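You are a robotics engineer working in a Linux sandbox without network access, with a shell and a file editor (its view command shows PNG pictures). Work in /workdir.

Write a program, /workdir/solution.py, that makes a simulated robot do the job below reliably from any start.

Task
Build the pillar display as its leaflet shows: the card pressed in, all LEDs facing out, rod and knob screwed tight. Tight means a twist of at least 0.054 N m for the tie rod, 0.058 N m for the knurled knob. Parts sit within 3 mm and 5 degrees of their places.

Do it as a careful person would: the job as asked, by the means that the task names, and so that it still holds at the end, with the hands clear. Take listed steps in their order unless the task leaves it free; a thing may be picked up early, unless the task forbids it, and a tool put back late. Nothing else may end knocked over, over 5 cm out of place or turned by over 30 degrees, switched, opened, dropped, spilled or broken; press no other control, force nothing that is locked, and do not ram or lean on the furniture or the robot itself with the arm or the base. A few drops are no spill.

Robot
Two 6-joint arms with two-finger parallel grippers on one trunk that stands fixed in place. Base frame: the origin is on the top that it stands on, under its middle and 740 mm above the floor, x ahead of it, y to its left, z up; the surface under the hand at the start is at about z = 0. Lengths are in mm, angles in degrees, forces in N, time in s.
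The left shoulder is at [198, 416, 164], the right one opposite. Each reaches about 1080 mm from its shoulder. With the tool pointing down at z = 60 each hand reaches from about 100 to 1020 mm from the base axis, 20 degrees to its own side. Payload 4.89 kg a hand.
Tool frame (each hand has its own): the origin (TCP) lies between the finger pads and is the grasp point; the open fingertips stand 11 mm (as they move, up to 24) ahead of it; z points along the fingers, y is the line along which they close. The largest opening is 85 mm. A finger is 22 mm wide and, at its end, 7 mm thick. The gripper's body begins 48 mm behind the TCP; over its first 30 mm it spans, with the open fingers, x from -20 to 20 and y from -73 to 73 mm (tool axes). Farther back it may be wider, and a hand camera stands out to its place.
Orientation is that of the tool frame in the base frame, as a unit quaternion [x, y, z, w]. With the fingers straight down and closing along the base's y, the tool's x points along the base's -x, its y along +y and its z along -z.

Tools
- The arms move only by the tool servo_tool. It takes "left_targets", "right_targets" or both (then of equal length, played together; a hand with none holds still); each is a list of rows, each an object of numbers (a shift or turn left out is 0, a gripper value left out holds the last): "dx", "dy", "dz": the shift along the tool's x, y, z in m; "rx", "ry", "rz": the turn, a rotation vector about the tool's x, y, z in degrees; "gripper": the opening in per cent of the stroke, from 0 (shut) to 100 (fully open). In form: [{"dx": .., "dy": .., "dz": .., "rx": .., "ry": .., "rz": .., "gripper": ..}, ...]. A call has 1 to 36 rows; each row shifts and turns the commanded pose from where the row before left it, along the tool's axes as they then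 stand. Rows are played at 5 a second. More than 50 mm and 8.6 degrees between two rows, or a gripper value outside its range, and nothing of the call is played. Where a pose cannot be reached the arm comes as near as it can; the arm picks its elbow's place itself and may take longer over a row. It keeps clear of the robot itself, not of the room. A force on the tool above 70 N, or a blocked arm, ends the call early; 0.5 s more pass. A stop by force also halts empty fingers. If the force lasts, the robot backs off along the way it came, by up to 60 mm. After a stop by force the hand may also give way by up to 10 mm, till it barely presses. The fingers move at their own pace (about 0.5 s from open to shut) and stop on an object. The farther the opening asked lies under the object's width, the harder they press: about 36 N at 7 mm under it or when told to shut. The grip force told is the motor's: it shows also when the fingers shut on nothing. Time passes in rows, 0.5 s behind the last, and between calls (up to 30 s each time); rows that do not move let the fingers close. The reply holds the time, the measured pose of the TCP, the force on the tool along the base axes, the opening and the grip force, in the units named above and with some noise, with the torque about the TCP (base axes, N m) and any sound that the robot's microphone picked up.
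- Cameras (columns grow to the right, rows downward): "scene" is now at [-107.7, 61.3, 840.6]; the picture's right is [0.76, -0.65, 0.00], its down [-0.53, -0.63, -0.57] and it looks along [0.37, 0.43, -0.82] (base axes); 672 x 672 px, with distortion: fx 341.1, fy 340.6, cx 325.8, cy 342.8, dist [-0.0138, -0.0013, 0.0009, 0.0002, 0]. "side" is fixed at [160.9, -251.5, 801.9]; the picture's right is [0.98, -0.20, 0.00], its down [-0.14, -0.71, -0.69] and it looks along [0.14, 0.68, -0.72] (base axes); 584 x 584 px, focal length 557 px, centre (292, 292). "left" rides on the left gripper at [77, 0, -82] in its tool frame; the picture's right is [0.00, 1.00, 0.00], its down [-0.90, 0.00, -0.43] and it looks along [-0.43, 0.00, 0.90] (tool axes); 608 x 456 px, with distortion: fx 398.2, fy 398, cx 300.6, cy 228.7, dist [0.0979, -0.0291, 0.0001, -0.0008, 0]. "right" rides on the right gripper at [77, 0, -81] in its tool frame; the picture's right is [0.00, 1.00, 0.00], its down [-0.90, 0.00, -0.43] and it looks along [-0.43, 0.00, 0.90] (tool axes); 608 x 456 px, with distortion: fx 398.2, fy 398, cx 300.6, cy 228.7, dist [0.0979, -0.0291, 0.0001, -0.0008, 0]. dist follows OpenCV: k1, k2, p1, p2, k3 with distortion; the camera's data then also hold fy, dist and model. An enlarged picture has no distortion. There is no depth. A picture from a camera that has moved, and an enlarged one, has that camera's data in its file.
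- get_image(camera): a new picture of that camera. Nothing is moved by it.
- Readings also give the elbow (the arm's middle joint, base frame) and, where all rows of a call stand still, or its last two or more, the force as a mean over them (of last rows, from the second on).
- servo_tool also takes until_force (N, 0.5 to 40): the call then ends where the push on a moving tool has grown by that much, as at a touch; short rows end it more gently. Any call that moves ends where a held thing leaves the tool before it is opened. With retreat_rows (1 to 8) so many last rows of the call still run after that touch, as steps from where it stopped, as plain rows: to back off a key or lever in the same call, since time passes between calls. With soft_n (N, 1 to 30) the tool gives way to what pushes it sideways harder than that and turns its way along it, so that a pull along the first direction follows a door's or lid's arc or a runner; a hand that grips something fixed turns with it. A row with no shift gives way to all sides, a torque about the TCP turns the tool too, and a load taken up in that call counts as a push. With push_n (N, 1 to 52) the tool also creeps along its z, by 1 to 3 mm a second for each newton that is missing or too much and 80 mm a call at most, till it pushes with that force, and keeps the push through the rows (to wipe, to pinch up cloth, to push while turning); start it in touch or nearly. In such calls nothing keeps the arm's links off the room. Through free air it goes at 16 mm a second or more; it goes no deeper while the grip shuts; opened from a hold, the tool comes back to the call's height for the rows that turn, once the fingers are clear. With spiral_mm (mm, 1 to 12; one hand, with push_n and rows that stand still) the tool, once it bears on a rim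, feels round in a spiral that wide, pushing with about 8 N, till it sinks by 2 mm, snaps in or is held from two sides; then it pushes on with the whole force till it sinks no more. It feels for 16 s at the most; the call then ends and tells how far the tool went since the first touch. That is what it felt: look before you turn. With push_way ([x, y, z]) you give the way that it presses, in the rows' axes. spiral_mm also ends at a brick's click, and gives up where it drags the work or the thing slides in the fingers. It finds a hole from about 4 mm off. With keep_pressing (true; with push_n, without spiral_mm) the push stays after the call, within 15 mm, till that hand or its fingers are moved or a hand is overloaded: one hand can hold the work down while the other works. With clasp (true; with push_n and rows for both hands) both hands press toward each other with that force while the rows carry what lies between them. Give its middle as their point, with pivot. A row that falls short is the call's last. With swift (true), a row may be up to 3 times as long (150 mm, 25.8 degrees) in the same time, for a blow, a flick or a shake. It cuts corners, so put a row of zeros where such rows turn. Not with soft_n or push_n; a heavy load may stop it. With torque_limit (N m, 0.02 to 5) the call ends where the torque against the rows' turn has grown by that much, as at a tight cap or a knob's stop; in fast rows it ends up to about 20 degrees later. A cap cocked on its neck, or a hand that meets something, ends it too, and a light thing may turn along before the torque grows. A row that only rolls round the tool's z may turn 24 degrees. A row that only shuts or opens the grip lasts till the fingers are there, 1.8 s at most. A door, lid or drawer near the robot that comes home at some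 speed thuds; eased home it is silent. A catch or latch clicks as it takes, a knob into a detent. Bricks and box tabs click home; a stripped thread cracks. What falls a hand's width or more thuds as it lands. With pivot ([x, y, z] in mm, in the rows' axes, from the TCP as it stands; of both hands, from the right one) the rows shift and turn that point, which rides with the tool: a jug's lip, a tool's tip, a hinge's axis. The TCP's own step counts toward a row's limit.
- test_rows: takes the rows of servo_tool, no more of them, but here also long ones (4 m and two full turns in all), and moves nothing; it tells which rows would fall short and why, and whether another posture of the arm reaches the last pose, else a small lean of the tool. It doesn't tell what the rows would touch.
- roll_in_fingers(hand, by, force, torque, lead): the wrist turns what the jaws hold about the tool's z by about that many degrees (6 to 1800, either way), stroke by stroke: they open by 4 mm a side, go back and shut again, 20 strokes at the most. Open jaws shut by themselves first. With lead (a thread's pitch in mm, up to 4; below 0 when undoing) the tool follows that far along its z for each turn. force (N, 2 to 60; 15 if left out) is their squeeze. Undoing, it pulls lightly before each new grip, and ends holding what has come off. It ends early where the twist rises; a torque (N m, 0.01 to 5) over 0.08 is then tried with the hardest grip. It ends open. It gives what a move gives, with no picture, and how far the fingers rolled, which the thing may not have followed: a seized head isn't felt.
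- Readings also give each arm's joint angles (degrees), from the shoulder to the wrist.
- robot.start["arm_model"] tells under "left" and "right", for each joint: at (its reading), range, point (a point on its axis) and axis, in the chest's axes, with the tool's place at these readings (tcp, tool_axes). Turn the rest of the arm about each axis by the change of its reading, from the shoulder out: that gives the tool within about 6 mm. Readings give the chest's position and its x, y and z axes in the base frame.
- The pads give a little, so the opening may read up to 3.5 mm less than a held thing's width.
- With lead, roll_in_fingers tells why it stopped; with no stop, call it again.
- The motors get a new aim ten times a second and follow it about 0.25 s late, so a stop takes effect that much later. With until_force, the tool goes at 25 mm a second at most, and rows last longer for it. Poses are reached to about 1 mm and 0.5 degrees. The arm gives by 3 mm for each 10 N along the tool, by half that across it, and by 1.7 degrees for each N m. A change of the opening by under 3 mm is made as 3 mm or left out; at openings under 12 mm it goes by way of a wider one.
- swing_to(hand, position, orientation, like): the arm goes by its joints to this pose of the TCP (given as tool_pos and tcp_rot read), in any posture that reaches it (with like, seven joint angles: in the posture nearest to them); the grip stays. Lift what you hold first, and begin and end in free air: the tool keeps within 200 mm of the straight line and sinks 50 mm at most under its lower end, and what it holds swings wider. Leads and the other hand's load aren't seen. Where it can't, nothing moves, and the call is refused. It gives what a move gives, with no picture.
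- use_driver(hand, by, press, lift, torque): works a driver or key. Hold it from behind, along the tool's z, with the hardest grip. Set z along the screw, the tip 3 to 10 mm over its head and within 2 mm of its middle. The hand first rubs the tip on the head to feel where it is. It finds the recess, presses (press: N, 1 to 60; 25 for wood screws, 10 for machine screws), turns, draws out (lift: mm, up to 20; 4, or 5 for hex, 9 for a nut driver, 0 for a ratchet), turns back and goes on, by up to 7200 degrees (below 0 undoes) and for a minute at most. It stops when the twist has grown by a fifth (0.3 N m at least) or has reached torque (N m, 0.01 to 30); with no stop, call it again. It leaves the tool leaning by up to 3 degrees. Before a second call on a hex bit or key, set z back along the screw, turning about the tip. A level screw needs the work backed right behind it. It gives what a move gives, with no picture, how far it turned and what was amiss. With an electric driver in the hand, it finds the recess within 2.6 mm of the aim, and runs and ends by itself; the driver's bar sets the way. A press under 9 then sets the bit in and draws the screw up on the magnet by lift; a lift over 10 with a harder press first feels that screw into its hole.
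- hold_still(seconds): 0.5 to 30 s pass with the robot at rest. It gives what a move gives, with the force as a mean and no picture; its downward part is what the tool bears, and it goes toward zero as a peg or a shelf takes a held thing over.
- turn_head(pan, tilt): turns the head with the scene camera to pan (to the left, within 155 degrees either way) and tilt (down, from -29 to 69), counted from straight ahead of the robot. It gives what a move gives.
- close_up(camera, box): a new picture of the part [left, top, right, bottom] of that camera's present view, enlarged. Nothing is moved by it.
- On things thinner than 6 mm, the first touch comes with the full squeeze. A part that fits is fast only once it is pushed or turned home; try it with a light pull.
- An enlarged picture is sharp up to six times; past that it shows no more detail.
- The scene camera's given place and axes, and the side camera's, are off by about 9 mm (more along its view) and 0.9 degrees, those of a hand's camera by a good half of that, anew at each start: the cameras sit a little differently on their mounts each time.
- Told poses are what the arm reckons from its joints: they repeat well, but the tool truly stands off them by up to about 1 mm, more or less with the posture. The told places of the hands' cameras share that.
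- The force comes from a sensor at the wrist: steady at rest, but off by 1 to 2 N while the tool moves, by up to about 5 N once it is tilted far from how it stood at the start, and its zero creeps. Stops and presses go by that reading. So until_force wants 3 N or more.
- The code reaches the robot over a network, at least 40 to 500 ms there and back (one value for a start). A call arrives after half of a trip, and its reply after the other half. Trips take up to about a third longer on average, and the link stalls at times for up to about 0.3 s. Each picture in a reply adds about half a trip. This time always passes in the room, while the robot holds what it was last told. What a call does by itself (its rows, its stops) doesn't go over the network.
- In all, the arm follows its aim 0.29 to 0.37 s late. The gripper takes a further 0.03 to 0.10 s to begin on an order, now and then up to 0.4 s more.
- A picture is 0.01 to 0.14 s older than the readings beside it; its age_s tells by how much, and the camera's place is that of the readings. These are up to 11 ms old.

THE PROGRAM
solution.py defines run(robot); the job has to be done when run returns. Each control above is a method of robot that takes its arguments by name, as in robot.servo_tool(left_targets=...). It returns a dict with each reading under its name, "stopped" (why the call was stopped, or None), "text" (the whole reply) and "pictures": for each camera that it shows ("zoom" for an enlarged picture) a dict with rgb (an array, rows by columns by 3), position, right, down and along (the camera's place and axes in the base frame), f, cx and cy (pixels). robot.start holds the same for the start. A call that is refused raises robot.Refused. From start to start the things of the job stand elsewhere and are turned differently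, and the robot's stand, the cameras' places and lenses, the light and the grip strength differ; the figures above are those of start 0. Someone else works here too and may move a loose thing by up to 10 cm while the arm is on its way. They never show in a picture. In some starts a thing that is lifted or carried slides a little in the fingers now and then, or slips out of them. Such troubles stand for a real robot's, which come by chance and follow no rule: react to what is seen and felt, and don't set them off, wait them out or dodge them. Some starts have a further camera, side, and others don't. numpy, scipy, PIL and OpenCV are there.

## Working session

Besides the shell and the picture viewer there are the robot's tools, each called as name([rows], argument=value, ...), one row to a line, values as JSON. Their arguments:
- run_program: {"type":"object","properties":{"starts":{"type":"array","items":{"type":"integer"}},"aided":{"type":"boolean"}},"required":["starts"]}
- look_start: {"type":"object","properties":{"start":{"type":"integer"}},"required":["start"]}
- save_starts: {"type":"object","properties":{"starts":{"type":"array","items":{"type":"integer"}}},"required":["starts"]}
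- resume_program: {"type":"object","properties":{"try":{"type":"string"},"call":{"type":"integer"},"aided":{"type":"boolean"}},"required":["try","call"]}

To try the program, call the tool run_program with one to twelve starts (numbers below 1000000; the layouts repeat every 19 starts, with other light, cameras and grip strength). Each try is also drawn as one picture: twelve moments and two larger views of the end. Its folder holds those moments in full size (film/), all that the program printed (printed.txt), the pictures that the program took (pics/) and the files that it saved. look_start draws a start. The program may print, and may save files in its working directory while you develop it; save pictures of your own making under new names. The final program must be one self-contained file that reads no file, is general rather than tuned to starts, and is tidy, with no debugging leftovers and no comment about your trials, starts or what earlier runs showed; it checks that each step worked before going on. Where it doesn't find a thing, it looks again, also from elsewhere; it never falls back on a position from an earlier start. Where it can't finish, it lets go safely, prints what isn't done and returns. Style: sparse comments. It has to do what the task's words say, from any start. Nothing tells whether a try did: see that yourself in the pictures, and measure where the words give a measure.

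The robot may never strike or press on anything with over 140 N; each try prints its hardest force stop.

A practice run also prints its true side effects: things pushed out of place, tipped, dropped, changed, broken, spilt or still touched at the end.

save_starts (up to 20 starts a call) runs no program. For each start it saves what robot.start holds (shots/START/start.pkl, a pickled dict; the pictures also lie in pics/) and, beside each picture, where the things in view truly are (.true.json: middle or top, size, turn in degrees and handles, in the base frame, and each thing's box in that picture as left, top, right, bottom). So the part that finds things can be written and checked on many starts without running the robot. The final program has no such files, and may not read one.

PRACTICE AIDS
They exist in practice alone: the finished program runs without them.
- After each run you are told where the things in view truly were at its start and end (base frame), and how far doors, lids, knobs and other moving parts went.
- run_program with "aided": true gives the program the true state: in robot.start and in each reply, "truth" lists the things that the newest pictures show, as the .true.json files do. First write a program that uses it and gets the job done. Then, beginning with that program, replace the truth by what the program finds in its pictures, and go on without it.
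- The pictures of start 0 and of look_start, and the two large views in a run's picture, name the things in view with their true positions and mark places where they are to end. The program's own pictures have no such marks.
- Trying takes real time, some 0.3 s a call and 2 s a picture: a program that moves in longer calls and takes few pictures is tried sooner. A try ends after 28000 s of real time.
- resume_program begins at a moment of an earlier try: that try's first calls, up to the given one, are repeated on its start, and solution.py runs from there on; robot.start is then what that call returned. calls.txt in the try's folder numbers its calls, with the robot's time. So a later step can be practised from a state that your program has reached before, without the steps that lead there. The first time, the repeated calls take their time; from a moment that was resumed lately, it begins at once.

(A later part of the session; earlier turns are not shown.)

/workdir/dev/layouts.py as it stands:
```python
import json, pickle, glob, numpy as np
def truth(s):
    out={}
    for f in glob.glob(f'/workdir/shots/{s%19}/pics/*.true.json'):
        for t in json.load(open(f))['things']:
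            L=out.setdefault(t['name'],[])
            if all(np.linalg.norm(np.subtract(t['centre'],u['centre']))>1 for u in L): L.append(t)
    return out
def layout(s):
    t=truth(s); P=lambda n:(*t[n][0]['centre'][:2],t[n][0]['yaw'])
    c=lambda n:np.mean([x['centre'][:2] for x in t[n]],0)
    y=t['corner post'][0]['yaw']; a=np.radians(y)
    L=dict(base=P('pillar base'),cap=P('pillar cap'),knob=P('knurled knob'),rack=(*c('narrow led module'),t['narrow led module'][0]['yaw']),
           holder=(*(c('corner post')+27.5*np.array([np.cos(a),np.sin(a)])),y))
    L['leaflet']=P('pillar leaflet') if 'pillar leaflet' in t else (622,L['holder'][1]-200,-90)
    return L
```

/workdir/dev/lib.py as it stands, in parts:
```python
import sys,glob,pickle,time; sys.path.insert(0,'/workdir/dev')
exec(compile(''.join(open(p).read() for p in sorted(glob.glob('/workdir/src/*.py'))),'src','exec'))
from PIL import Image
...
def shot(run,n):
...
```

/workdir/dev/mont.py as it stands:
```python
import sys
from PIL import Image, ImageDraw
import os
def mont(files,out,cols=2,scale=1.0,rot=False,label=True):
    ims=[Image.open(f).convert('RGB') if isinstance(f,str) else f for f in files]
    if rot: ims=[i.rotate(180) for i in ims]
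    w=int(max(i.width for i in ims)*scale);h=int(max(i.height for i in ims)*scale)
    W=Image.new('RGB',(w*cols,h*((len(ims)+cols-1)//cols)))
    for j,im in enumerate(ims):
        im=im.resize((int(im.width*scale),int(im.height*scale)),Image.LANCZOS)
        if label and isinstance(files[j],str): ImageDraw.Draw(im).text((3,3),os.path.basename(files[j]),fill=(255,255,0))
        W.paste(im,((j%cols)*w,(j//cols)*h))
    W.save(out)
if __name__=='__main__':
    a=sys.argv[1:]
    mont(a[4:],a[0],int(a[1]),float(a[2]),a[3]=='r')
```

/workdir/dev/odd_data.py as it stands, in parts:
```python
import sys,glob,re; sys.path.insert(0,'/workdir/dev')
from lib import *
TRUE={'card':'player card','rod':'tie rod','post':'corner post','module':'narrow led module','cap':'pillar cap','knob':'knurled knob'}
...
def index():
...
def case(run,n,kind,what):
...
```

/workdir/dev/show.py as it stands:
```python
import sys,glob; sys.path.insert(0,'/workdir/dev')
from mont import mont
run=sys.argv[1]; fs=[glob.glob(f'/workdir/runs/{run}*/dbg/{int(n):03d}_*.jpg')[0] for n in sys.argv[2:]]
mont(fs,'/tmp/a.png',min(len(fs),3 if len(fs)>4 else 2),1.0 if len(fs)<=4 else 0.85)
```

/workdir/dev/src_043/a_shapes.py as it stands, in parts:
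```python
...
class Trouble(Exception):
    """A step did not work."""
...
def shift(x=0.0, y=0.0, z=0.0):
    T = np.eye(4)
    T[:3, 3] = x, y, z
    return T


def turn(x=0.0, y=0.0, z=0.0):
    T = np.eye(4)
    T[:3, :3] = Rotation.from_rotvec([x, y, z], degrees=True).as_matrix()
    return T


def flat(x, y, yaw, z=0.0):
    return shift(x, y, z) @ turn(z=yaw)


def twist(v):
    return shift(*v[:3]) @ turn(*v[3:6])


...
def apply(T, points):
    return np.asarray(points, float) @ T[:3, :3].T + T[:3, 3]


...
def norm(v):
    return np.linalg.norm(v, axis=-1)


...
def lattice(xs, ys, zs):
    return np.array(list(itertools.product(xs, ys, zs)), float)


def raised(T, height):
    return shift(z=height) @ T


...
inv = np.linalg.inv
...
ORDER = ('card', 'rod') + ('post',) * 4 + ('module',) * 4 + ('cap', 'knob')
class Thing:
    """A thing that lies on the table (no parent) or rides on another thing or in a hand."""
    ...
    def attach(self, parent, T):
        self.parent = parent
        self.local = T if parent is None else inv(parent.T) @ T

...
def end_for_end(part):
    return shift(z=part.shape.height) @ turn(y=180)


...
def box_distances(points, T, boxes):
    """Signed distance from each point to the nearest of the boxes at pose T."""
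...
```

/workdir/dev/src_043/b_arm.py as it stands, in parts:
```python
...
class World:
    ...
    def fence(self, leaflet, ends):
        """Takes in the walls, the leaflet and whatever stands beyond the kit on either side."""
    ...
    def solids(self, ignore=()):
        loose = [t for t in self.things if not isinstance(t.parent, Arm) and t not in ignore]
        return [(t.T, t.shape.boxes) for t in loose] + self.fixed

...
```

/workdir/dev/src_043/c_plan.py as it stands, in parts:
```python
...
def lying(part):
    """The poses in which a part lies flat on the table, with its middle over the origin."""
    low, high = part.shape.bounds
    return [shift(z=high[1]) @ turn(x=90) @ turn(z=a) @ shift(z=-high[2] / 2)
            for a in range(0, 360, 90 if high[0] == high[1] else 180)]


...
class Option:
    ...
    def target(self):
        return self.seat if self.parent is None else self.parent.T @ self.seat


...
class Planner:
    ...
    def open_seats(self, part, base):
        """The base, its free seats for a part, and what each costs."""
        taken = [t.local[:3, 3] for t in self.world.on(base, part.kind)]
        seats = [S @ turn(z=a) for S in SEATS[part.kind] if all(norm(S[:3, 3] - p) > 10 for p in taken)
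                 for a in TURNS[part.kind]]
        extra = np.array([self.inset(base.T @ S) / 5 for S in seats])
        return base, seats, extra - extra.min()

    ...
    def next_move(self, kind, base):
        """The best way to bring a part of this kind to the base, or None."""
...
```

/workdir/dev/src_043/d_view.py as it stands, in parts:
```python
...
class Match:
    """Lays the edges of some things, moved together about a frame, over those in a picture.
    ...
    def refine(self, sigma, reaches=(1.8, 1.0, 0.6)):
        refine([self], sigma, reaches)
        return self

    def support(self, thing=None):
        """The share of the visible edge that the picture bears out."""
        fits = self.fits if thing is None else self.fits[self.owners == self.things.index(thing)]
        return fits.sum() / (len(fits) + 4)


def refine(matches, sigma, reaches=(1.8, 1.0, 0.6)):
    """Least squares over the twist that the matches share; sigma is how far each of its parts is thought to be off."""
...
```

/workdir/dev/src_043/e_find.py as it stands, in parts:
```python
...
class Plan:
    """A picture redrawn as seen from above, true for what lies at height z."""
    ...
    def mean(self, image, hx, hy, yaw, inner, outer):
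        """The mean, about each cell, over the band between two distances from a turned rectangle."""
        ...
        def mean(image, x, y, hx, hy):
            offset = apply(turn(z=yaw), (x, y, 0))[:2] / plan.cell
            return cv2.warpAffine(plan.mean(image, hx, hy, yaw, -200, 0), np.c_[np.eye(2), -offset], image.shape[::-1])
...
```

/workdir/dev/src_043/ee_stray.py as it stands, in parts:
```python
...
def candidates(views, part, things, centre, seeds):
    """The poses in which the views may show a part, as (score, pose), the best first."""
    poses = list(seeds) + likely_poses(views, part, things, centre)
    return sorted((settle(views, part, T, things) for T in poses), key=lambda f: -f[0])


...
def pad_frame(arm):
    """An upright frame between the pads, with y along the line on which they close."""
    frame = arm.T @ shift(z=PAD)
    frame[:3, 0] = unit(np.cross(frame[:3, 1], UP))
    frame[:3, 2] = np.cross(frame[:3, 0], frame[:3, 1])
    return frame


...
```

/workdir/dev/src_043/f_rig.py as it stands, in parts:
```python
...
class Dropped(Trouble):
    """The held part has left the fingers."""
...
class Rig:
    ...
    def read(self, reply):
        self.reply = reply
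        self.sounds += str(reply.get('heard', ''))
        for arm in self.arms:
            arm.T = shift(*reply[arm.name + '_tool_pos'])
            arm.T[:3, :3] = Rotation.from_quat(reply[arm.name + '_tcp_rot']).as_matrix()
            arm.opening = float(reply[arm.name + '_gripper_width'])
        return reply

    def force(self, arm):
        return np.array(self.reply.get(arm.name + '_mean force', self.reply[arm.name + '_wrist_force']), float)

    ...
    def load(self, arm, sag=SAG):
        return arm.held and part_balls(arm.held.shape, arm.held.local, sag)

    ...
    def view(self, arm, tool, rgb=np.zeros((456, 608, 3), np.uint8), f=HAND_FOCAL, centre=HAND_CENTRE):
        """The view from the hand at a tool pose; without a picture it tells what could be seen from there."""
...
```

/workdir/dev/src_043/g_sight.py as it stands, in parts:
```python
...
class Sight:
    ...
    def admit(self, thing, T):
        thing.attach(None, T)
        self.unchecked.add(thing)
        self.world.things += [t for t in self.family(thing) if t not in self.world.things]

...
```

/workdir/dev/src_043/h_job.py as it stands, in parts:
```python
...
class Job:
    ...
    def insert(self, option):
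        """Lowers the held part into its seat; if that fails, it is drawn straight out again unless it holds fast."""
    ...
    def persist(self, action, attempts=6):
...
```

View /tmp/a.png

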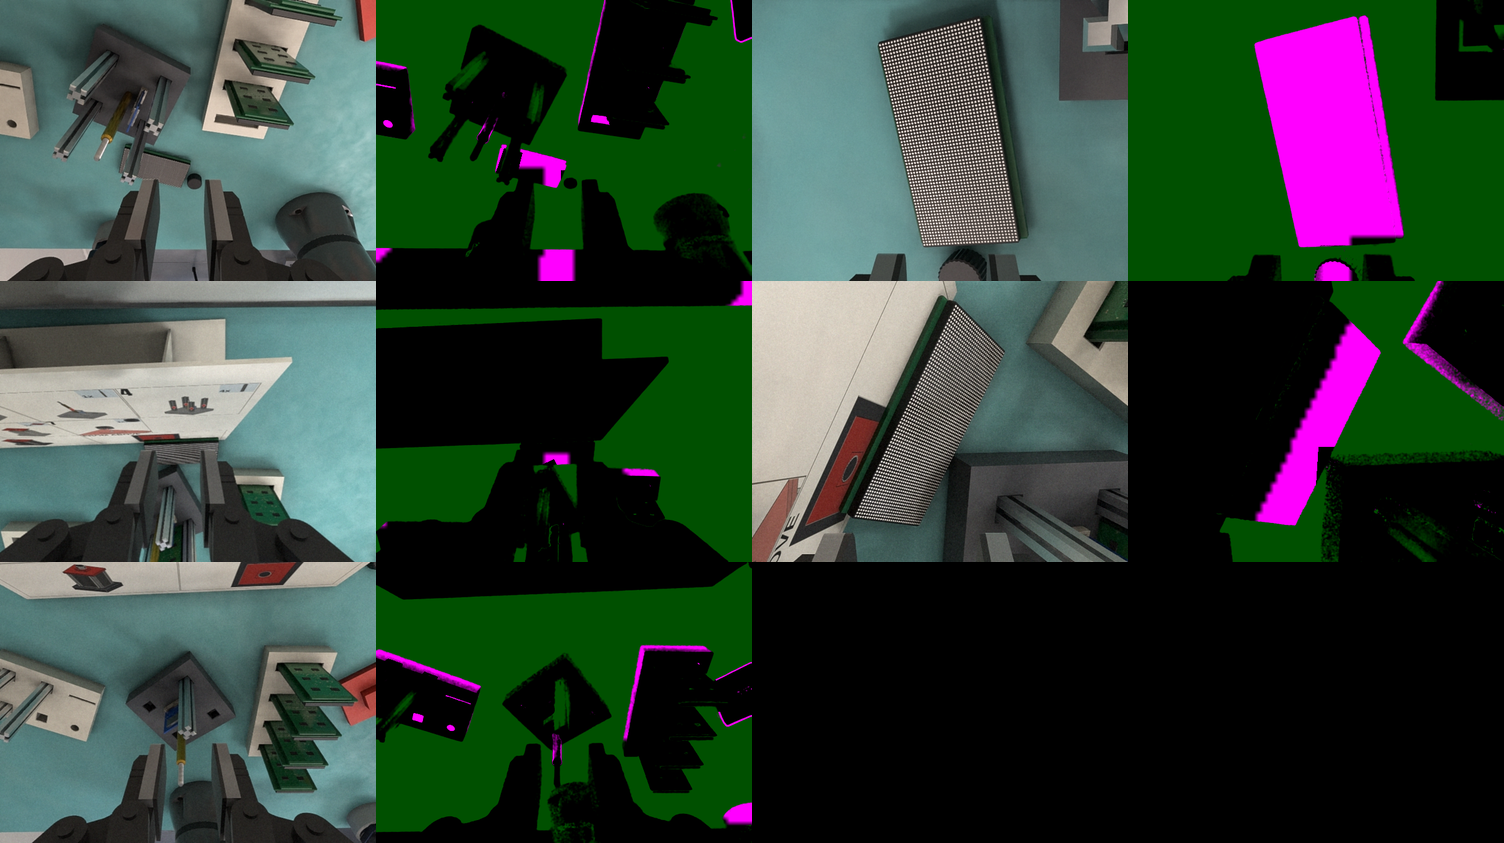

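```bash
cd /workdir && cat > dev/odd_cache.py <<'E'
import sys; sys.path.insert(0,'/workdir/dev')
from odd_data import *
import os; os.makedirs('/tmp/odd',exist_ok=True); cv2.setNumThreads(1)
I=index(); I.sort(key=lambda c:c[2]!='module')
for c in I[int(sys.argv[1])::2]:
    try:
        views,th,tr,cc,seeds=case(*c)
        if len(views)<2: continue
        R=candidates(views,Thing(c[2],np.eye(4)),th,cc,seeds)
        pickle.dump(R,open(f'/tmp/odd/{c[0]}_{c[1]}.pkl','wb'))
    except Exception as e: print(c,repr(e))
E
export OMP_NUM_THREADS=1 OPENBLAS_NUM_THREADS=1; (python3 dev/odd_cache.py 0 > /tmp/odd0.txt 2>&1 &); (python3 dev/odd_cache.py 1 > /tmp/odd1.txt 2>&1 &); grep -v " spot \| cal \| orient " runs/043_start58/log.txt | awk '/INJECT drop card/{f=1} f' | cut -c1-170 | awk 'NR<12 || /trouble|choose|STOP|hand/' | head -50
```

```text
167 INJECT drop card [278. 131. 271.]
171 dropped card [275.8  135.02 213.69]
174 trouble injected
194 far card [276. 135.] 0.77 0.76 0.76 #11
219 near card 0.60 TRUE [-0.2  0.2  0.1] tilt 90 #12
219 found card None True 0 [252.7  137.91   3.27  87.46  19.3   19.61] TRUE [-0.2  0.2  0.1] tilt 90
219 choose card left 32.2 base [ 0. 17. 36.] 40 45
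256 eye left 5 [ 0.13  3.01  1.16  0.16 -0.15 -0.12  0.14 -0.03 -0.11 -0.01] 0.16
256 eye left 5 [ 0.13  3.    1.16  0.16 -0.15 -0.12  0.    0.   -0.11  0.  ] 0.16
256 eye left 5 [ 0.13  3.    1.16  0.16 -0.15 -0.12  0.   -0.   -0.11 -0.  ] 0.16
267 pin2 card 0.52 [-0.38  2.3   0.74  3.54  0.33 -0.71] TRUE [-0.2  0.2  0.1] tilt 90 n=220 s=0.72 [-0.23 -0.32  0.02  0.    0.    0.  ] #18
285 hand card 1 [ 0.    0.2   0.61  0.78 -0.    0.  ] TRUE [ 0.2  0.2 -1. ] tilt 4 n=96 s=0.00 [0. 0. 0. 0. 0. 0.] #20
345 trouble the card has slid in the fingers
348 hand card 1 [-0.01 -0.47  0.12 -0.37 -0.   -0.  ] TRUE [-0.  -0.4 -0.9] tilt 8 n=97 s=0.00 [0. 0. 0. 0. 0. 0.] #23
408 trouble the card has slid in the fingers
410 hand card 1 [-0.   -0.44  0.19 -0.37  0.   -0.  ] TRUE [ 0.1  0.2 -0.9] tilt 11 n=99 s=0.00 [0. 0. 0. 0. 0. 0.] #26
429 trouble the card has slid in the fingers
437 trouble the base has to be looked at again
442 hand card 1 [ -0.01 -12.08   1.13  -2.93   0.    -0.  ] TRUE [ 0.2 12.9 -0.7] tilt 64 n=116 s=0.00 [0. 0. 0. 0. 0. 0.] #30
444 hand card 2 [-0.    1.93 -1.22  3.99  0.    0.  ] TRUE [0.1 2.1 0.7] tilt 64 n=116 s=0.00 [0. 0. 0. 0. 0. 0.] #31
524 choose card right 24.7 base [ 0. 17. 36.] 40 55
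552 hand card 1 [ 0.   -0.97 -0.93 -0.88  0.    0.  ] TRUE [-0.   0.2 -0.1] tilt 3 n=140 s=0.00 [0. 0. 0. 0. 0. 0.] #37
574 trouble the card has slid in the fingers
576 hand card 1 [-0.   -4.43  0.07 -4.98  0.    0.  ] TRUE [-0.7 -0.  -0.2] tilt 1 n=143 s=0.00 [0. 0. 0. 0. 0. 0.] #40
579 hand card 2 [-0.   -4.64  0.09 -5.13  0.    0.  ] TRUE [-0.6 -0.2 -0.2] tilt 1 n=143 s=0.00 [0. 0. 0. 0. 0. 0.] #41
579 trouble the right arm has no free path
582 hand card 1 [ 0.   -0.51  0.01 -0.55  0.   -0.  ] TRUE [-0.1  0.4 -0.8] tilt 6 n=143 s=0.00 [0. 0. 0. 0. 0. 0.] #43
582 trouble the right arm has no free path
586 hand card 1 [-0.   -0.39 -0.02 -0.55  0.   -0.  ] TRUE [-0.3  0.9 -0.5] tilt 6 n=143 s=0.00 [0. 0. 0. 0. 0. 0.] #45
586 trouble the right arm has no free path
589 hand card 1 [ 0.   -0.29  0.06 -0.47  0.   -0.  ] TRUE [-0.5  0.8 -0.7] tilt 7 n=143 s=0.00 [0. 0. 0. 0. 0. 0.] #47
589 trouble the right arm has no free path
592 hand card 1 [ 0.   -0.26  0.04 -0.39  0.    0.  ] TRUE [-0.1  0.8 -0.6] tilt 7 n=143 s=0.00 [0. 0. 0. 0. 0. 0.] #49
592 trouble the right arm has no free path
596 hand card 1 [ 0.   -0.22  0.01 -0.27  0.    0.  ] TRUE [-0.7  1.1 -0.9] tilt 7 n=143 s=0.00 [0. 0. 0. 0. 0. 0.] #51
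596 trouble the right arm has no free path
600 hand card 1 [ 0.   -0.25 -0.03 -0.37  0.   -0.  ] TRUE [-0.5  0.4 -0.3] tilt 8 n=140 s=0.00 [0. 0. 0. 0. 0. 0.] #53
600 trouble the right arm has no free path
600 STOP the card cannot be set down
```

```bash
cd /workdir && awk '$1>=267 && $1<=346' runs/043_start58/log.txt | cut -c1-170 | head -24;  awk '$1>=545 && $1<=576' runs/043_start58/log.txt | cut -c1-170; python3 dev/show.py 043_start58 20 23 37 43
```

```text
267 pin2 card 0.52 [-0.38  2.3   0.74  3.54  0.33 -0.71] TRUE [-0.2  0.2  0.1] tilt 90 n=220 s=0.72 [-0.23 -0.32  0.02  0.    0.    0.  ] #18
273 seize card False 39.9 [-0.03 -0.37 -0.01 -0.16  0.01  0.03] [ 2.29 -2.   -1.06]
285 look base n=209 s=0.93 [-0.39 -0.13  0.33  0.    0.    0.08] #19
285 orient base 0 0.93 0.93
285 orient base 90 0.83 0.25
285 orient base 180 0.80 0.24
285 orient base 270 0.83 0.25
285 hand card 1 [ 0.    0.2   0.61  0.78 -0.    0.  ] TRUE [ 0.2  0.2 -1. ] tilt 4 n=96 s=0.00 [0. 0. 0. 0. 0. 0.] #20
291 over card [0 0] [ 0.27  0.48 11.29  0.07  0.22  0.14]
293 touch card True [-0.03  0.59  7.75 -0.09  0.13  0.19] [ 3.2 -3.5  1.2] TRUE [23.1 -0.8 35. ] tilt 4
293 there base n=154 s=0.85 [-0.13  0.44  0.09  0.07  0.13 -0.12] #21
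296 card 15 7.9 None [ 2.2 -3.5  1.8]
298 pull 0.98 1.17
302 over card [1.8 0. ] [-0.12 -0.46 10.51  0.29 -0.09 -0.24]
304 touch card True [ 1.82 -0.37  7.46  0.14 -0.08 -0.23] [ 3.3 -3.6  1.3] TRUE [-2.1  1.1 -0.8] tilt 5
306 card 15 7.6 None [ 2.8 -3.9  1.1]
309 pull 0.55 0.9500000000000001
312 over card [-1.8  0. ] [-0.34 -0.8  10.37  0.12 -0.24 -0.04]
315 touch card True [-2.05 -0.61  7.32 -0.02 -0.12 -0.07] [ 3.5 -3.8  0.1] TRUE [ 1.8  1.3 -0.6] tilt 5
317 card 15 7.2 None [ 3.4 -3.6 -0.3]
320 pull 0.55 0.9
323 over card [-0.9  1.6] [ 0.11  0.3  10.46  0.41  0.04 -0.17]
325 touch card True [-0.93  1.99  6.95  0.43  0.19 -0.11] [ 3.9 -3.5  1.1] TRUE [ 0.5 -1.1 -0.3] tilt 5
327 card 15 7.2 None [ 3.4 -3.9  0.5]
552 look base n=118 s=0.91 [-0.26  0.4  -0.48  0.    0.   -0.09] #36
552 orient base 0 0.91 0.91
552 orient base 90 0.73 0.22
552 orient base 180 0.68 0.20
552 orient base 270 0.73 0.22
552 hand card 1 [ 0.   -0.97 -0.93 -0.88  0.    0.  ] TRUE [-0.   0.2 -0.1] tilt 3 n=140 s=0.00 [0. 0. 0. 0. 0. 0.] #37
557 over card [0 0] [-0.2   0.07 11.78 -0.28  0.08 -0.09]
560 touch card True [ 0.21  0.16  6.45  0.12 -0.07 -0.14] [ 1.8 -3.2  0.8] TRUE [22.3 -1.1 37. ] tilt 3
560 there base n=189 s=0.83 [-0.25 -0.21  0.55 -0.11 -0.3  -0.27] #38
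562 card 15 5.8 None [ 3.4 -3.5  0.5]
566 pull 0.33 1.6500000000000001
568 card 24 5.6 None [ 0.   -5.37 22.8 ]
571 pull -0.46 0.26999999999999996
574 trouble the card has slid in the fingers
576 look base n=118 s=0.89 [-0.07  0.04  0.17  0.    0.   -0.04] #39
576 hand card 1 [-0.   -4.43  0.07 -4.98  0.    0.  ] TRUE [-0.7 -0.  -0.2] tilt 1 n=143 s=0.00 [0. 0. 0. 0. 0. 0.] #40
```

View /tmp/a.png

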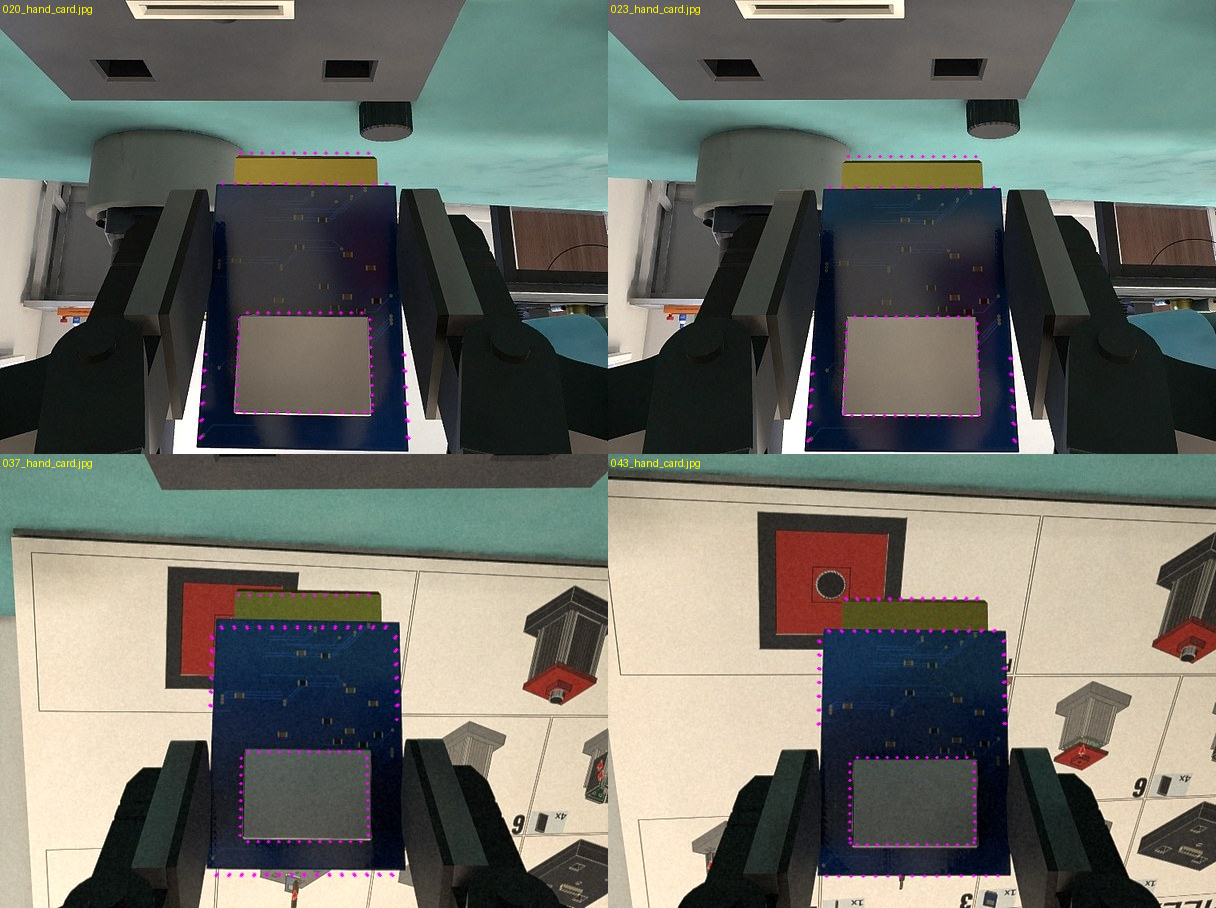

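```bash
cd /workdir && ls /tmp/odd | wc -l; cat > dev/across.py <<'E'
import sys; sys.path.insert(0,'/workdir/dev')
from odd_data import *
def sw(view,part,arm):
    frame, found = pad_frame(arm), []
    for slide, swing in itertools.product((0, 6, 12), sorted(range(-36, 37, 6), key=abs)):
        ghost = Thing(part.kind, frame @ shift(z=-slide) @ turn(y=swing) @ inv(frame) @ part.T)
        for sigma, reaches in ((3, (4, 2.5, 1.2)), (SIG, (1.2, 0.6)))[not found:]:
            match = Match(view, [ghost], frame).refine((sigma/4, 1, sigma, 0.7, 2*sigma, 1), reaches)
            ghost.local = match.change @ ghost.T
        found.append((match.support() + 0.1 * (not found), ghost.T))
        if found[-1][0] > 0.85:
            break
    return max(found, key=lambda f: f[0])
for f in sorted(glob.glob('/workdir/runs/0[34]*/dbg/*_hand_*.pkl')):
    run=f.split('/')[3]; n=int(f.split('/')[-1][:3])
    if not('card' in f or 'module' in f): continue
    if os.path.getsize(f)<1000: continue
    l=[l for l in open(f'/workdir/runs/{run}/log.txt') if l.rstrip().endswith(f'#{n}')] if 0 else None
    try: v,th,ch,D=shot(run,n)
    except Exception: continue
    if not D['extra'] or D['extra']['opening']<30: continue
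    part=ch[0]; arm=part.parent; t=D['truth'] or []; t=t.get('things',[]) if isinstance(t,dict) else t
    t=[x for x in t if x['name']==TRUE[part.kind]]
    if not t: continue
    x=min(t,key=lambda x:norm(x['centre']-part.T[:3,3])); out=[]
    tilt=lambda T:math.degrees(math.acos(T[2,2]))
    for SIG in (0.5,2):
        s,T=sw(v,part,arm); out.append(f'{s:.2f} tilt {tilt(T):.1f} {(x["centre"]-apply(T,part.shape.bounds.mean(0))).round(1)}')
    print(run,n,part.kind,'true',x['tilt'],f'before {tilt(part.T):.1f}',*out,sep=' | ')
E
sed -i '1a import os' dev/across.py; OMP_NUM_THREADS=1 timeout 500 python3 dev/across.py
```

```text
12Traceback (most recent call last):
  File "/workdir/dev/across.py", line 22, in <module>
    if not D['extra'] or D['extra']['opening']<30: continue
           ~^^^^^^^^^
KeyError: 'extra'
```

```bash
cd /workdir && sed -i "s/if not D\['extra'\] or D\['extra'\]\['opening'\]<30/if not D.get('extra') or D['extra'].get('opening',0)<30/; s#runs/0\[34\]\*#runs/04*#" dev/across.py; OMP_NUM_THREADS=1 timeout 500 python3 dev/across.py; ls /tmp/odd | wc -l
```

```text
043_start58 | 20 | card | true | 4 | before 0.2 | 0.84 tilt 1.6 [-0.6 -0.5 -1. ] | 0.81 tilt 1.1 [-0.2 -0.4 -1. ]
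043_start58 | 23 | card | true | 8 | before 0.5 | 0.86 tilt 5.5 [-1.6 -0.5 -1. ] | 0.86 tilt 5.5 [-1.5 -0.4 -1. ]
043_start58 | 26 | card | true | 11 | before 0.4 | 0.81 tilt 8.6 [-1.6 -0.6 -1.1] | 0.82 tilt 8.3 [-1.1 -0.4 -1.1]
043_start58 | 30 | card | true | 64 | before 89.8 | 0.67 tilt 66.2 [-0.6  1.   0.7] | 0.71 tilt 66.6 [-0.6  0.9  1.3]
043_start58 | 31 | card | true | 64 | before 89.8 | 0.71 tilt 65.9 [-0.8  1.1 -0. ] | 0.66 tilt 67.6 [-0.9  1.2 -1.1]
043_start58 | 37 | card | true | 3 | before 0.2 | 0.76 tilt 2.3 [ 0.4 -0.6 -0.3] | 0.77 tilt 3.5 [ 0.6 -0.6 -0.4]
043_start58 | 40 | card | true | 1 | before 0.3 | 0.75 tilt 7.4 [ 0.5  0.2 -0.3] | 0.74 tilt 7.5 [ 0.5  0.2 -0.3]
043_start58 | 41 | card | true | 1 | before 0.3 | 0.78 tilt 7.3 [ 0.2 -0.  -0.3] | 0.78 tilt 7.3 [ 0.2 -0.  -0.3]
043_start58 | 43 | card | true | 6 | before 0.2 | 0.85 tilt 1.2 [ 0.5 -0.4 -0.8] | 0.92 tilt 2.3 [ 0.6 -0.4 -0.9]
043_start58 | 45 | card | true | 6 | before 0.2 | 0.92 tilt 0.7 [ 1.  -0.1 -0.5] | 0.90 tilt 1.5 [ 1.  -0.1 -0.6]
043_start58 | 47 | card | true | 7 | before 0.2 | 0.92 tilt 0.8 [ 0.8  0.1 -0.7] | 0.88 tilt 1.3 [ 0.8  0.1 -0.7]
043_start58 | 49 | card | true | 7 | before 0.1 | 0.90 tilt 0.4 [ 0.9 -0.2 -0.6] | 0.90 tilt 0.6 [ 0.9 -0.3 -0.6]
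043_start58 | 51 | card | true | 7 | before 0.3 | 0.88 tilt 0.6 [ 1.   0.3 -0.9] | 0.88 tilt 0.7 [ 1.   0.3 -0.9]
043_start58 | 53 | card | true | 8 | before 0.2 | 0.88 tilt 0.3 [ 0.3  0.1 -0.3] | 0.88 tilt 0.3 [ 0.2  0.  -0.3]
043_start71 | 16 | card | true | 88 | before 89.9 | 0.70 tilt 90.0 [-0.4 -0.3  0.4] | 0.73 tilt 92.9 [-0.6 -0.2  2. ]
043_start71 | 17 | card | true | 88 | before 89.9 | 0.72 tilt 93.4 [-0.5 -0.4  1.3] | 0.78 tilt 92.5 [-0.5 -0.5  1.8]
043_start71 | 26 | card | true | 1 | before 0.1 | 0.82 tilt 1.7 [-0.9 -0.3 -0.1] | 0.83 tilt 1.9 [-0.8 -0.3 -0.1]
043_start71 | 27 | card | true | 1 | before 0.1 | 0.81 tilt 1.7 [-1.   0.3 -0. ] | 0.83 tilt 1.9 [-0.9  0.3 -0. ]
043_start71 | 117 | module | true | 0 | before 0.0 | 0.78 tilt 0.1 [ 0.6  0.4 -0.2] | 0.89 tilt 0.1 [ 0.7  0.6 -1.2]
043_start71 | 123 | module | true | 0 | before 0.2 | 0.88 tilt 0.2 [ 1.1  0.7 -1.9] | 0.91 tilt 0.3 [ 1.1  0.7 -2.1]
043_start71 | 128 | module | true | 90 | before 90.3 | 0.72 tilt 89.5 [ 1.2 -0.  -0.8] | 0.77 tilt 89.3 [ 0.4 -0.8 -0.6]
043_start78 | 20 | card | true | 96 | before 90.0 | 0.71 tilt 97.8 [-0.1 -0.4 -0.8] | 0.69 tilt 97.7 [-0.2 -0.4 -0.7]
043_start78 | 21 | card | true | 96 | before 90.0 | 0.71 tilt 97.8 [-0.4 -0.6 -0.9] | 0.71 tilt 97.7 [-0.4 -0.6 -0.8]
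043_start78 | 34 | card | true | 1 | before 0.0 | 0.77 tilt 0.5 [0.4 0.7 1. ] | 0.83 tilt 0.7 [0.2 0.4 0.4]
043_start79 | 19 | card | true | 90 | before 89.9 | 0.71 tilt 91.2 [-0.6  0.2 -0.8] | 0.74 tilt 91.0 [-0.8  0.4 -0.5]
043_start79 | 25 | card | true | 1 | before 0.2 | 0.94 tilt 1.1 [-0.8 -0.2 -0.3] | 0.86 tilt 2.5 [-1.4  0.  -0.3]
043_start80 | 14 | card | true | 90 | before 89.8 | 0.89 tilt 90.2 [-0.6  0.4 -0.7] | 0.89 tilt 90.8 [-0.6  0.4 -0.9]
043_start80 | 25 | card | true | 2 | before 0.1 | 0.80 tilt 3.9 [ 1.3 -1.2 -0.6] | 0.81 tilt 4.8 [ 1.3 -1.1 -0.6]
32
```

```bash
cd /workdir && cat dev/resc2.py; sed -n 1,25p dev/plan_test.py; ls /tmp/odd | wc -l; cat /tmp/odd0.txt /tmp/odd1.txt
```

```text
from resc import *
class S:
    def __init__(s,w,th,p): s.w,s.th,s.p=w,th,p
    def free_spots(s,part,length=0.0):
        middle, radius = s.th['base'].T[:2, 3], max(norm(part.shape.bounds[1, :2]) + 30, length + 15)
        pts=lattice(np.arange(150,600,30),np.arange(middle[1]-400,middle[1]+400,30),(0,))
        ok=np.min([box_distances(pts+(0,0,5),T,b) for T,b in s.w.solids([part])],0)>radius+10
        pts=pts[ok][:,:2]
        return sorted(pts,key=lambda p:norm(p-middle)+2*s.p.inset(shift(*p)))[:40:3]
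rng=np.random.default_rng(int(sys.argv[1]))
for kind in sys.argv[2:]:
  kind,_,mode=kind.partition(':')
  out=[]
  for n in range(14):
    s=int(rng.integers(19)); w,th=setup(s); p=Planner(w); base=th['base']
    for k in ORDER[:ORDER.index(kind)]:
        t=[t for t in w.things if t.kind==k and t.parent is not base][0]; t.attach(base,base.T@p.open_seats(t,base)[1][0])
    for a in w.arms:
        o=p.seating(Thing('knob',np.eye(4)),a,grasps('knob')[0],*p.open_seats(th['knob'],base))
        if o: a.T=raised(o.target@o.grasp.G,100)
    part=[t for t in w.things if t.kind==kind][0]; part.home=(part.parent,part.local); src=part.T[:2,3]
    for _ in range(1000):
        f=rng.random(); xy=src*f+(1-f)*base.T[:2,3]+rng.normal(0,60,2); T=flat(*xy,rng.uniform(0,360))@(end_for_end(part) if mode=='up' else lying(part)[rng.integers(2)*len(lying(part))//2])
        P=apply(T,lattice(*np.linspace(*part.shape.bounds,5).T))
        if min(box_distances(P,A,b).min() for A,b in w.solids([part]))>1 and min(norm(xy-a.foot[:2]) for a in w.arms)>130: break
    part.attach(None,T); part.views=[1]
    if part.shape.rounds: part.local = part.T @ turn(z=math.degrees(math.atan2(-part.T[2, 0], part.T[2, 1])))
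    job=Job.__new__(Job); job.planner=p; job.sight=S(w,th,p); job.base=base; t0=time.time()
    o=job.detour(part)
    d=min(box_distances(P,A,b).min() for A,b in w.solids([part]))
    if o is None:
        kept=part.local; t1=time.time(); k=-1; ok=None
        for k,(a,T,off) in enumerate(p.fingertip_drags(part)):
            part.local=shift(*off)@kept; ok=job.detour(part)
            if ok: break
        part.local=kept; print('>> drag',k,off.round() if k>=0 else None,bool(ok),f'{time.time()-t1:.0f}s',flush=True)
    if 0:
        picks=[(p.rate(a,[[part.drawn(g.G,h) for h in (0,25,32)] for g in ch],min(ch[0].width+sp,85),[part])<np.inf).sum() for sp in (18,8) for a in w.arms for ch in [slanted_grasps(kind,1)]]
        print('  ',kind,s,xy.round(),round(yaw_of(T)),picks,len(job.sight.free_spots(part,part.shape.height/2)),flush=True)
    print(kind,s,xy.round(),f"d{d:.0f} {time.time()-t0:.0f}s",o and (o.parent.kind if o.parent else "stand" if o.seat[2,2]>.5 else "lay",round(o.cost)),flush=True)
    out.append(f"{'NONE' if o is None else o.parent.kind if o.parent else 'stand' if o.seat[2,2]>.5 else 'lay'}({d:.0f},{time.time()-t0:.0f}s)")
  print(kind,*out,flush=True)
import sys,time,pickle; sys.path.insert(0,'/workdir/dev')
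from layouts import *
exec(''.join(open(f'/workdir/src/{n}.py').read() for n in ('a_shapes','b_arm','c_plan')))
np.set_printoptions(precision=0,suppress=True)
def setup(s):
    L=layout(s); st=pickle.load(open(f'/workdir/shots/{s}/start.pkl','rb'))
    arms=[Arm('left',(60,420)),Arm('right',(60,-420))]
    for a in arms:
        a.T=shift(*st[a.name+'_tool_pos']); a.T[:3,:3]=Rotation.from_quat(st[a.name+'_tcp_rot']).as_matrix()
    w=World(arms); th={k:Thing(k,flat(*L[k])) for k in ('base','holder','rack','cap','knob')}
    w.things=list(th.values())+stock(th['holder'],th['rack'])
    lx,ly,lyaw=L['leaflet']; w.fence(flat(lx,ly,lyaw+90)@shift(-97),(lx+120,L['holder'][1]+320,-1200))
    return w,th
if __name__=='__main__':
  for s in map(int,sys.argv[1:]):
    w,th=setup(s); p=Planner(w); t0=time.time(); out=[]; base=th['base']
    r,b=p.make_room(base,th['rack'],ORDER); t1=time.time()
    th['rack'].local=shift(*r)@th['rack'].local; base.local=shift(*b)@base.local
    for kind in ORDER:
        o=p.next_move(kind,base)
        if o is None:
            out.append(kind[0].upper()+'---'); continue
        o.part.attach(base,o.target); o.arm.calibrated=True; o.arm.T=o.target@o.grasp.G
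        out.append(f"{kind[0]}{o.arm.name[0].upper()}{o.cost:.0f}/{math.degrees(math.acos(-o.grasp.G[2,2])):.0f}")
    print(s,f'{t1-t0:.0f}s {time.time()-t1:.0f}s',r,b,' '.join(out),flush=True)
38
```

```bash
cd /workdir && cat > dev/sim.py <<'E'
"""Kinematic stand-in: exact arms, oracle sight.  usage: sim.py first last [kind] [v]"""
import sys,glob,pickle,time,traceback,os; sys.path.insert(0,'/workdir/dev')
from layouts import layout
exec(compile(''.join(open(p).read() for p in sorted(glob.glob('/workdir/src/*.py'))),'src','exec'))
np.set_printoptions(precision=0,suppress=True,linewidth=170); cv2.setNumThreads(1)
Spy=lambda r:r; trace=errs=truth=lambda *a,**k:None
LOG=[]; VERB='v' in sys.argv; D=np.array([57.3,1,1,57.3,57.3,57.3])
def note(*a,**k):
    if a[0] in('choose','trouble','nudge','SIM','room'):
        LOG.append(' '.join(map(str,a)))
        if VERB: print('  ',f'{time.process_time():.0f}',LOG[-1],flush=True)
say=print
def print(*a,**k):
    if not(a and str(a[0]).startswith('Trying')): say(*a,**k)
class Robot:
    class Refused(Exception): pass
    def __init__(s,n):
        s.start=pickle.load(open(f'/workdir/shots/{n}/start.pkl','rb')); s.T={}; s.op={}; s.width=0; s.rows=0
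        for h in('left','right'):
            s.T[h]=shift(*s.start[h+'_tool_pos']); s.T[h][:3,:3]=Rotation.from_quat(s.start[h+'_tcp_rot']).as_matrix(); s.op[h]=85
    def reply(s,stopped=None):
        r={'stopped':stopped,'time_s':0}
        for h,T in s.T.items(): r.update({h+'_tool_pos':T[:3,3],h+'_tcp_rot':Rotation.from_matrix(T[:3,:3]).as_quat(),h+'_gripper_width':s.op[h],h+'_wrist_force':[0,0,0]})
        return r
    def servo_tool(s,left_targets=None,right_targets=None,**o):
        h='left' if left_targets else 'right'
        for r in left_targets or right_targets:
            s.rows+=1; s.T[h]=s.T[h]@twist(np.array([r.get(k,0) for k in('dx','dy','dz','rx','ry','rz')])*(1e3,1e3,1e3,1,1,1))
            if 'gripper' in r: s.op[h]=r['gripper']*0.852 or s.width
        return s.reply()
class Fit:
    def __init__(s,v,T): s.view,s.T,s.fits=v,T,np.ones(5)
    def support(s): return 1.0
ROOM={0:((0,0),(30,5)),6:((15,-1),(0,0)),8:((59,12),(0,0)),10:((15,-1),(0,0)),11:((45,-6),(0,0)),12:((15,-1),(0,0)),15:((73,18),(23,19))}
def scenario(seed,kind=None):
    global bare_mat,candidates
    rng=np.random.default_rng(seed); n=int(rng.integers(19)); L=layout(n); robot=Robot(n); job=Job(robot); rig,w,sight,p=job.rig,job.world,job.sight,job.planner
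    k=int(rng.choice([i for i,o in enumerate(ORDER) if kind in(None,o)],p=None)); kind=ORDER[k]
    for name,t in sight.kit.items(): sight.admit(t,flat(*L[name]))
    sight.sought={}; sight.unchecked=set(); lx,ly,lyaw=L['leaflet']; sight.ends=(lx+120,max(L['holder'][1]+320,700),-1200)
    leaf=flat(lx,ly,lyaw+90)@shift(-97); w.fence(leaf,sight.ends); sight.fence=lambda:0
    r,b=ROOM.get(n,((0,0),(0,0))); job.rack.local=shift(*r)@job.rack.local; base=job.base; base.local=shift(*b)@base.local
    main=min(w.arms,key=lambda a:norm(a.foot-base.T[:3,3])); main.calibrated=True
    for _ in range(k):
        kk=job.todo.pop(0); o=p.next_move(kk,base) if kk=='module' else None
        t=o.part if o else [t for t in w.things if t.kind==kk and t.parent is not base][0]; t.attach(base,o.target if o else base.T@p.open_seats(t,base)[1][0])
    def bare_mat(views,region,cell=5):
        plan=Plan.__new__(Plan); xs,ys=(np.arange(a,b,cell) for a,b in region); plan.points=np.stack(np.broadcast_arrays(xs[None],ys[:,None],0.0),-1); P=plan.points
        mat=(P[...,0]>-40)&(P[...,0]<sight.ends[0])&(P[...,1]<sight.ends[1])&(box_distances(P,leaf,[np.array([(0,-215,-5),(200,215,5)])])>0)
        for a in w.arms: mat&=norm(P-a.foot)>85
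        return plan,mat*1.0,None
    S=dict(true=None,dropped=False)
    candidates=lambda *a,**k:[(0.7,S['true'])]
    rig.picture=lambda arm,*a,**k:rig.view(arm,arm.T)
    sight.fit=lambda v,t,*a:Fit(v,t.T); sight.find_eye=lambda *a:True; sight.pinpoint=lambda *a:0; sight.in_hand=lambda *a:0; sight.follow=lambda *a:0
    sight.seated=lambda *a:True; job.tighten=lambda o:True
    close_on,nudge,lose,insert,move,feel=job.close_on,job.nudge,job.lose,job.insert,rig.move,rig.feel
    def close2(o,h): robot.width=o.grasp.width; close_on(o,h); robot.width=0
    def lose2(part):
        if part.kind==kind and S['dropped'] is True: S['true']=part.T
        S['dropped']=True; lose(part)
    def feel2(arm,goal,force=6.0,step=4.0,slack=0.0):
        if arm.shut and arm.held is None and slack==3: move(arm,raised(goal,8)); return True
        return feel(arm,goal,force,step,slack)
    def feel_in(o):
        if rng.random()<0.12: move(o.arm,raised(o.target@inv(o.part.local),o.stroke)); note('SIM jam'); raise (Slid if rng.random()<0.6 else Trouble)('jam')
        move(o.arm,o.target@inv(o.part.local))
    def fall(part):
        for _ in range(2000):
            xy=part.T[:2,3]+rng.normal(0,55,2); u=S.setdefault('u',rng.random()); rests=lying(part); T=flat(*xy,rng.uniform(0,360))@rests[rng.integers(len(rests))]; how='flat'
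            if kind=='cap' or kind=='knob' and u>0.3: T=flat(*xy,rng.uniform(0,360))@(end_for_end(part) if u>0.88 else np.eye(4)); how='up'
            elif u<0.3 and kind!='knob':
                T=flat(*xy,rng.uniform(0,360))@turn(x=rng.uniform(12,45))@turn(z=rng.choice([0,90,180,270]))@rests[rng.integers(len(rests))]; how='lean'
                T=raised(T,-apply(T,lattice(*part.shape.bounds.T))[:,2].min())
            P=apply(T,lattice(*np.linspace(*part.shape.bounds,7).T)); d=np.min([box_distances(P,A,b) for A,b in w.solids([part])],0)
            if d.min()>0 and min(norm(xy-a.foot[:2]) for a in w.arms)>130 and xy[0]>0 and (how!='lean' or d.min()<2 and P[d.argmin(),2]>P[:,2].mean()): break
        note('SIM drop',kind,how,xy,f'd{d.min():.0f}'); return T
    def move2(arm,poses,*a,**k):
        P=np.array(poses).reshape(-1,4,4)
        if not S['dropped'] and arm.held and len(P)>4 and norm(P[-1,:2,3]-arm.T[:2,3])>60:
            move(arm,P[:rng.integers(1,len(P)+1)],*a,**k); S['true']=fall(arm.held); S['dropped']=1; raise Dropped('sim')
        return move(arm,poses,*a,**k)
    job.close_on,job.lose,job.feel_in,rig.move,rig.feel=close2,lose2,feel_in,move2,feel2
    job.holds=lambda o:False
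    return job,n,k,kind
def play(seed,kind=None):
    LOG.clear(); t0=time.process_time(); job,n,k,kind=scenario(seed,kind); goal=max(len(job.todo)-2,0); out='ok'
    try:
        for _ in range(14):
            if len(job.todo)<=goal: break
            job.persist(job.step)
            if time.process_time()-t0>400: raise Trouble('too slow')
        else: out='FAIL loop'
    except Trouble as t: out=f'FAIL {t}'
    except Exception: out='CRASH '+traceback.format_exc()[-600:]
    T=[l[8:] for l in LOG if l.startswith('trouble') and 'sim' not in l and 'jam' not in l]
    say(seed,f'L{n} k{k}',*[l[9:] for l in LOG if l.startswith('SIM drop')],out,f'{time.process_time()-t0:.0f}s',f'steps {sum(l.startswith("choose") for l in LOG)}',{t:T.count(t) for t in T} or '',flush=True)
    return job
if __name__=='__main__':
    kind=next((a for a in sys.argv[3:] if a in ORDER),None)
    for seed in range(int(sys.argv[1]),int(sys.argv[2])): play(seed,kind)
E
export OMP_NUM_THREADS=1 OPENBLAS_NUM_THREADS=1; timeout 500 python3 dev/sim.py 0 4 v; ls /tmp/odd | wc -l
```

```text
   1 choose module right 6.6 base [ 0. 38. 34.] 13 22
   1 trouble sim
   8 trouble the module could not be taken where it lay
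   15 trouble the module could not be taken where it lay
   22 trouble the module could not be taken where it lay
   29 trouble the module could not be taken where it lay
   36 trouble the module could not be taken where it lay
   49 trouble the fallen module was not found
   59 trouble the fallen module was not found
   68 trouble the fallen module was not found
   78 trouble the fallen module was not found
0 L16 k7 FAIL the fallen module was not found 86s steps 1 {'the module could not be taken where it lay': 5, 'the fallen module was not found': 4}
   86 choose module left 5.8 base [  0. -38.  34.] 13 22
   87 trouble sim
   90 choose module left 20.0 None [254. 770.   0.] 66 55
   90 trouble jam
   91 choose module left 7.0 base [  0. -38.  34.] 13 16
   92 choose module left 6.4 base [-38.   0.  34.] 13 22
1 L8 k6 ok 6s steps 4 
   92 choose post left 0.1 base [-38.  38.  14.] 15 0
   93 trouble sim
   94 choose post left 36.8 base [-38.  38.  14.] 15 65
   95 choose post left 4.2 base [-38. -38.  14.] 15 15
2 L15 k3 ok 3s steps 3 
   96 choose rod left 0.3 base [ 0.  0. 26.] 12 0
   96 trouble sim
   99 choose rod left 55.5 None [213. 695.   6.] 12 90
   101 trouble the left arm has no free path
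   101 trouble the left arm has no free path
   102 trouble the left arm has no free path
   103 trouble the left arm has no free path
   104 trouble the left arm has no free path
   105 trouble the left arm has no free path
   106 trouble the left arm has no free path
   106 trouble the left arm has no free path
3 L15 k1 FAIL the rod cannot be set down 11s steps 2 {'the left arm has no free path': 8}
73
```

```bash
cd /workdir && sed -i "s/if a\[0\] in('choose','trouble','nudge','SIM','room'):/if a[0].split()[0] in('choose','trouble','nudge','SIM','room'):/" dev/sim.py; sleep 500; ls /tmp/odd | wc -l
```

```text
176
```

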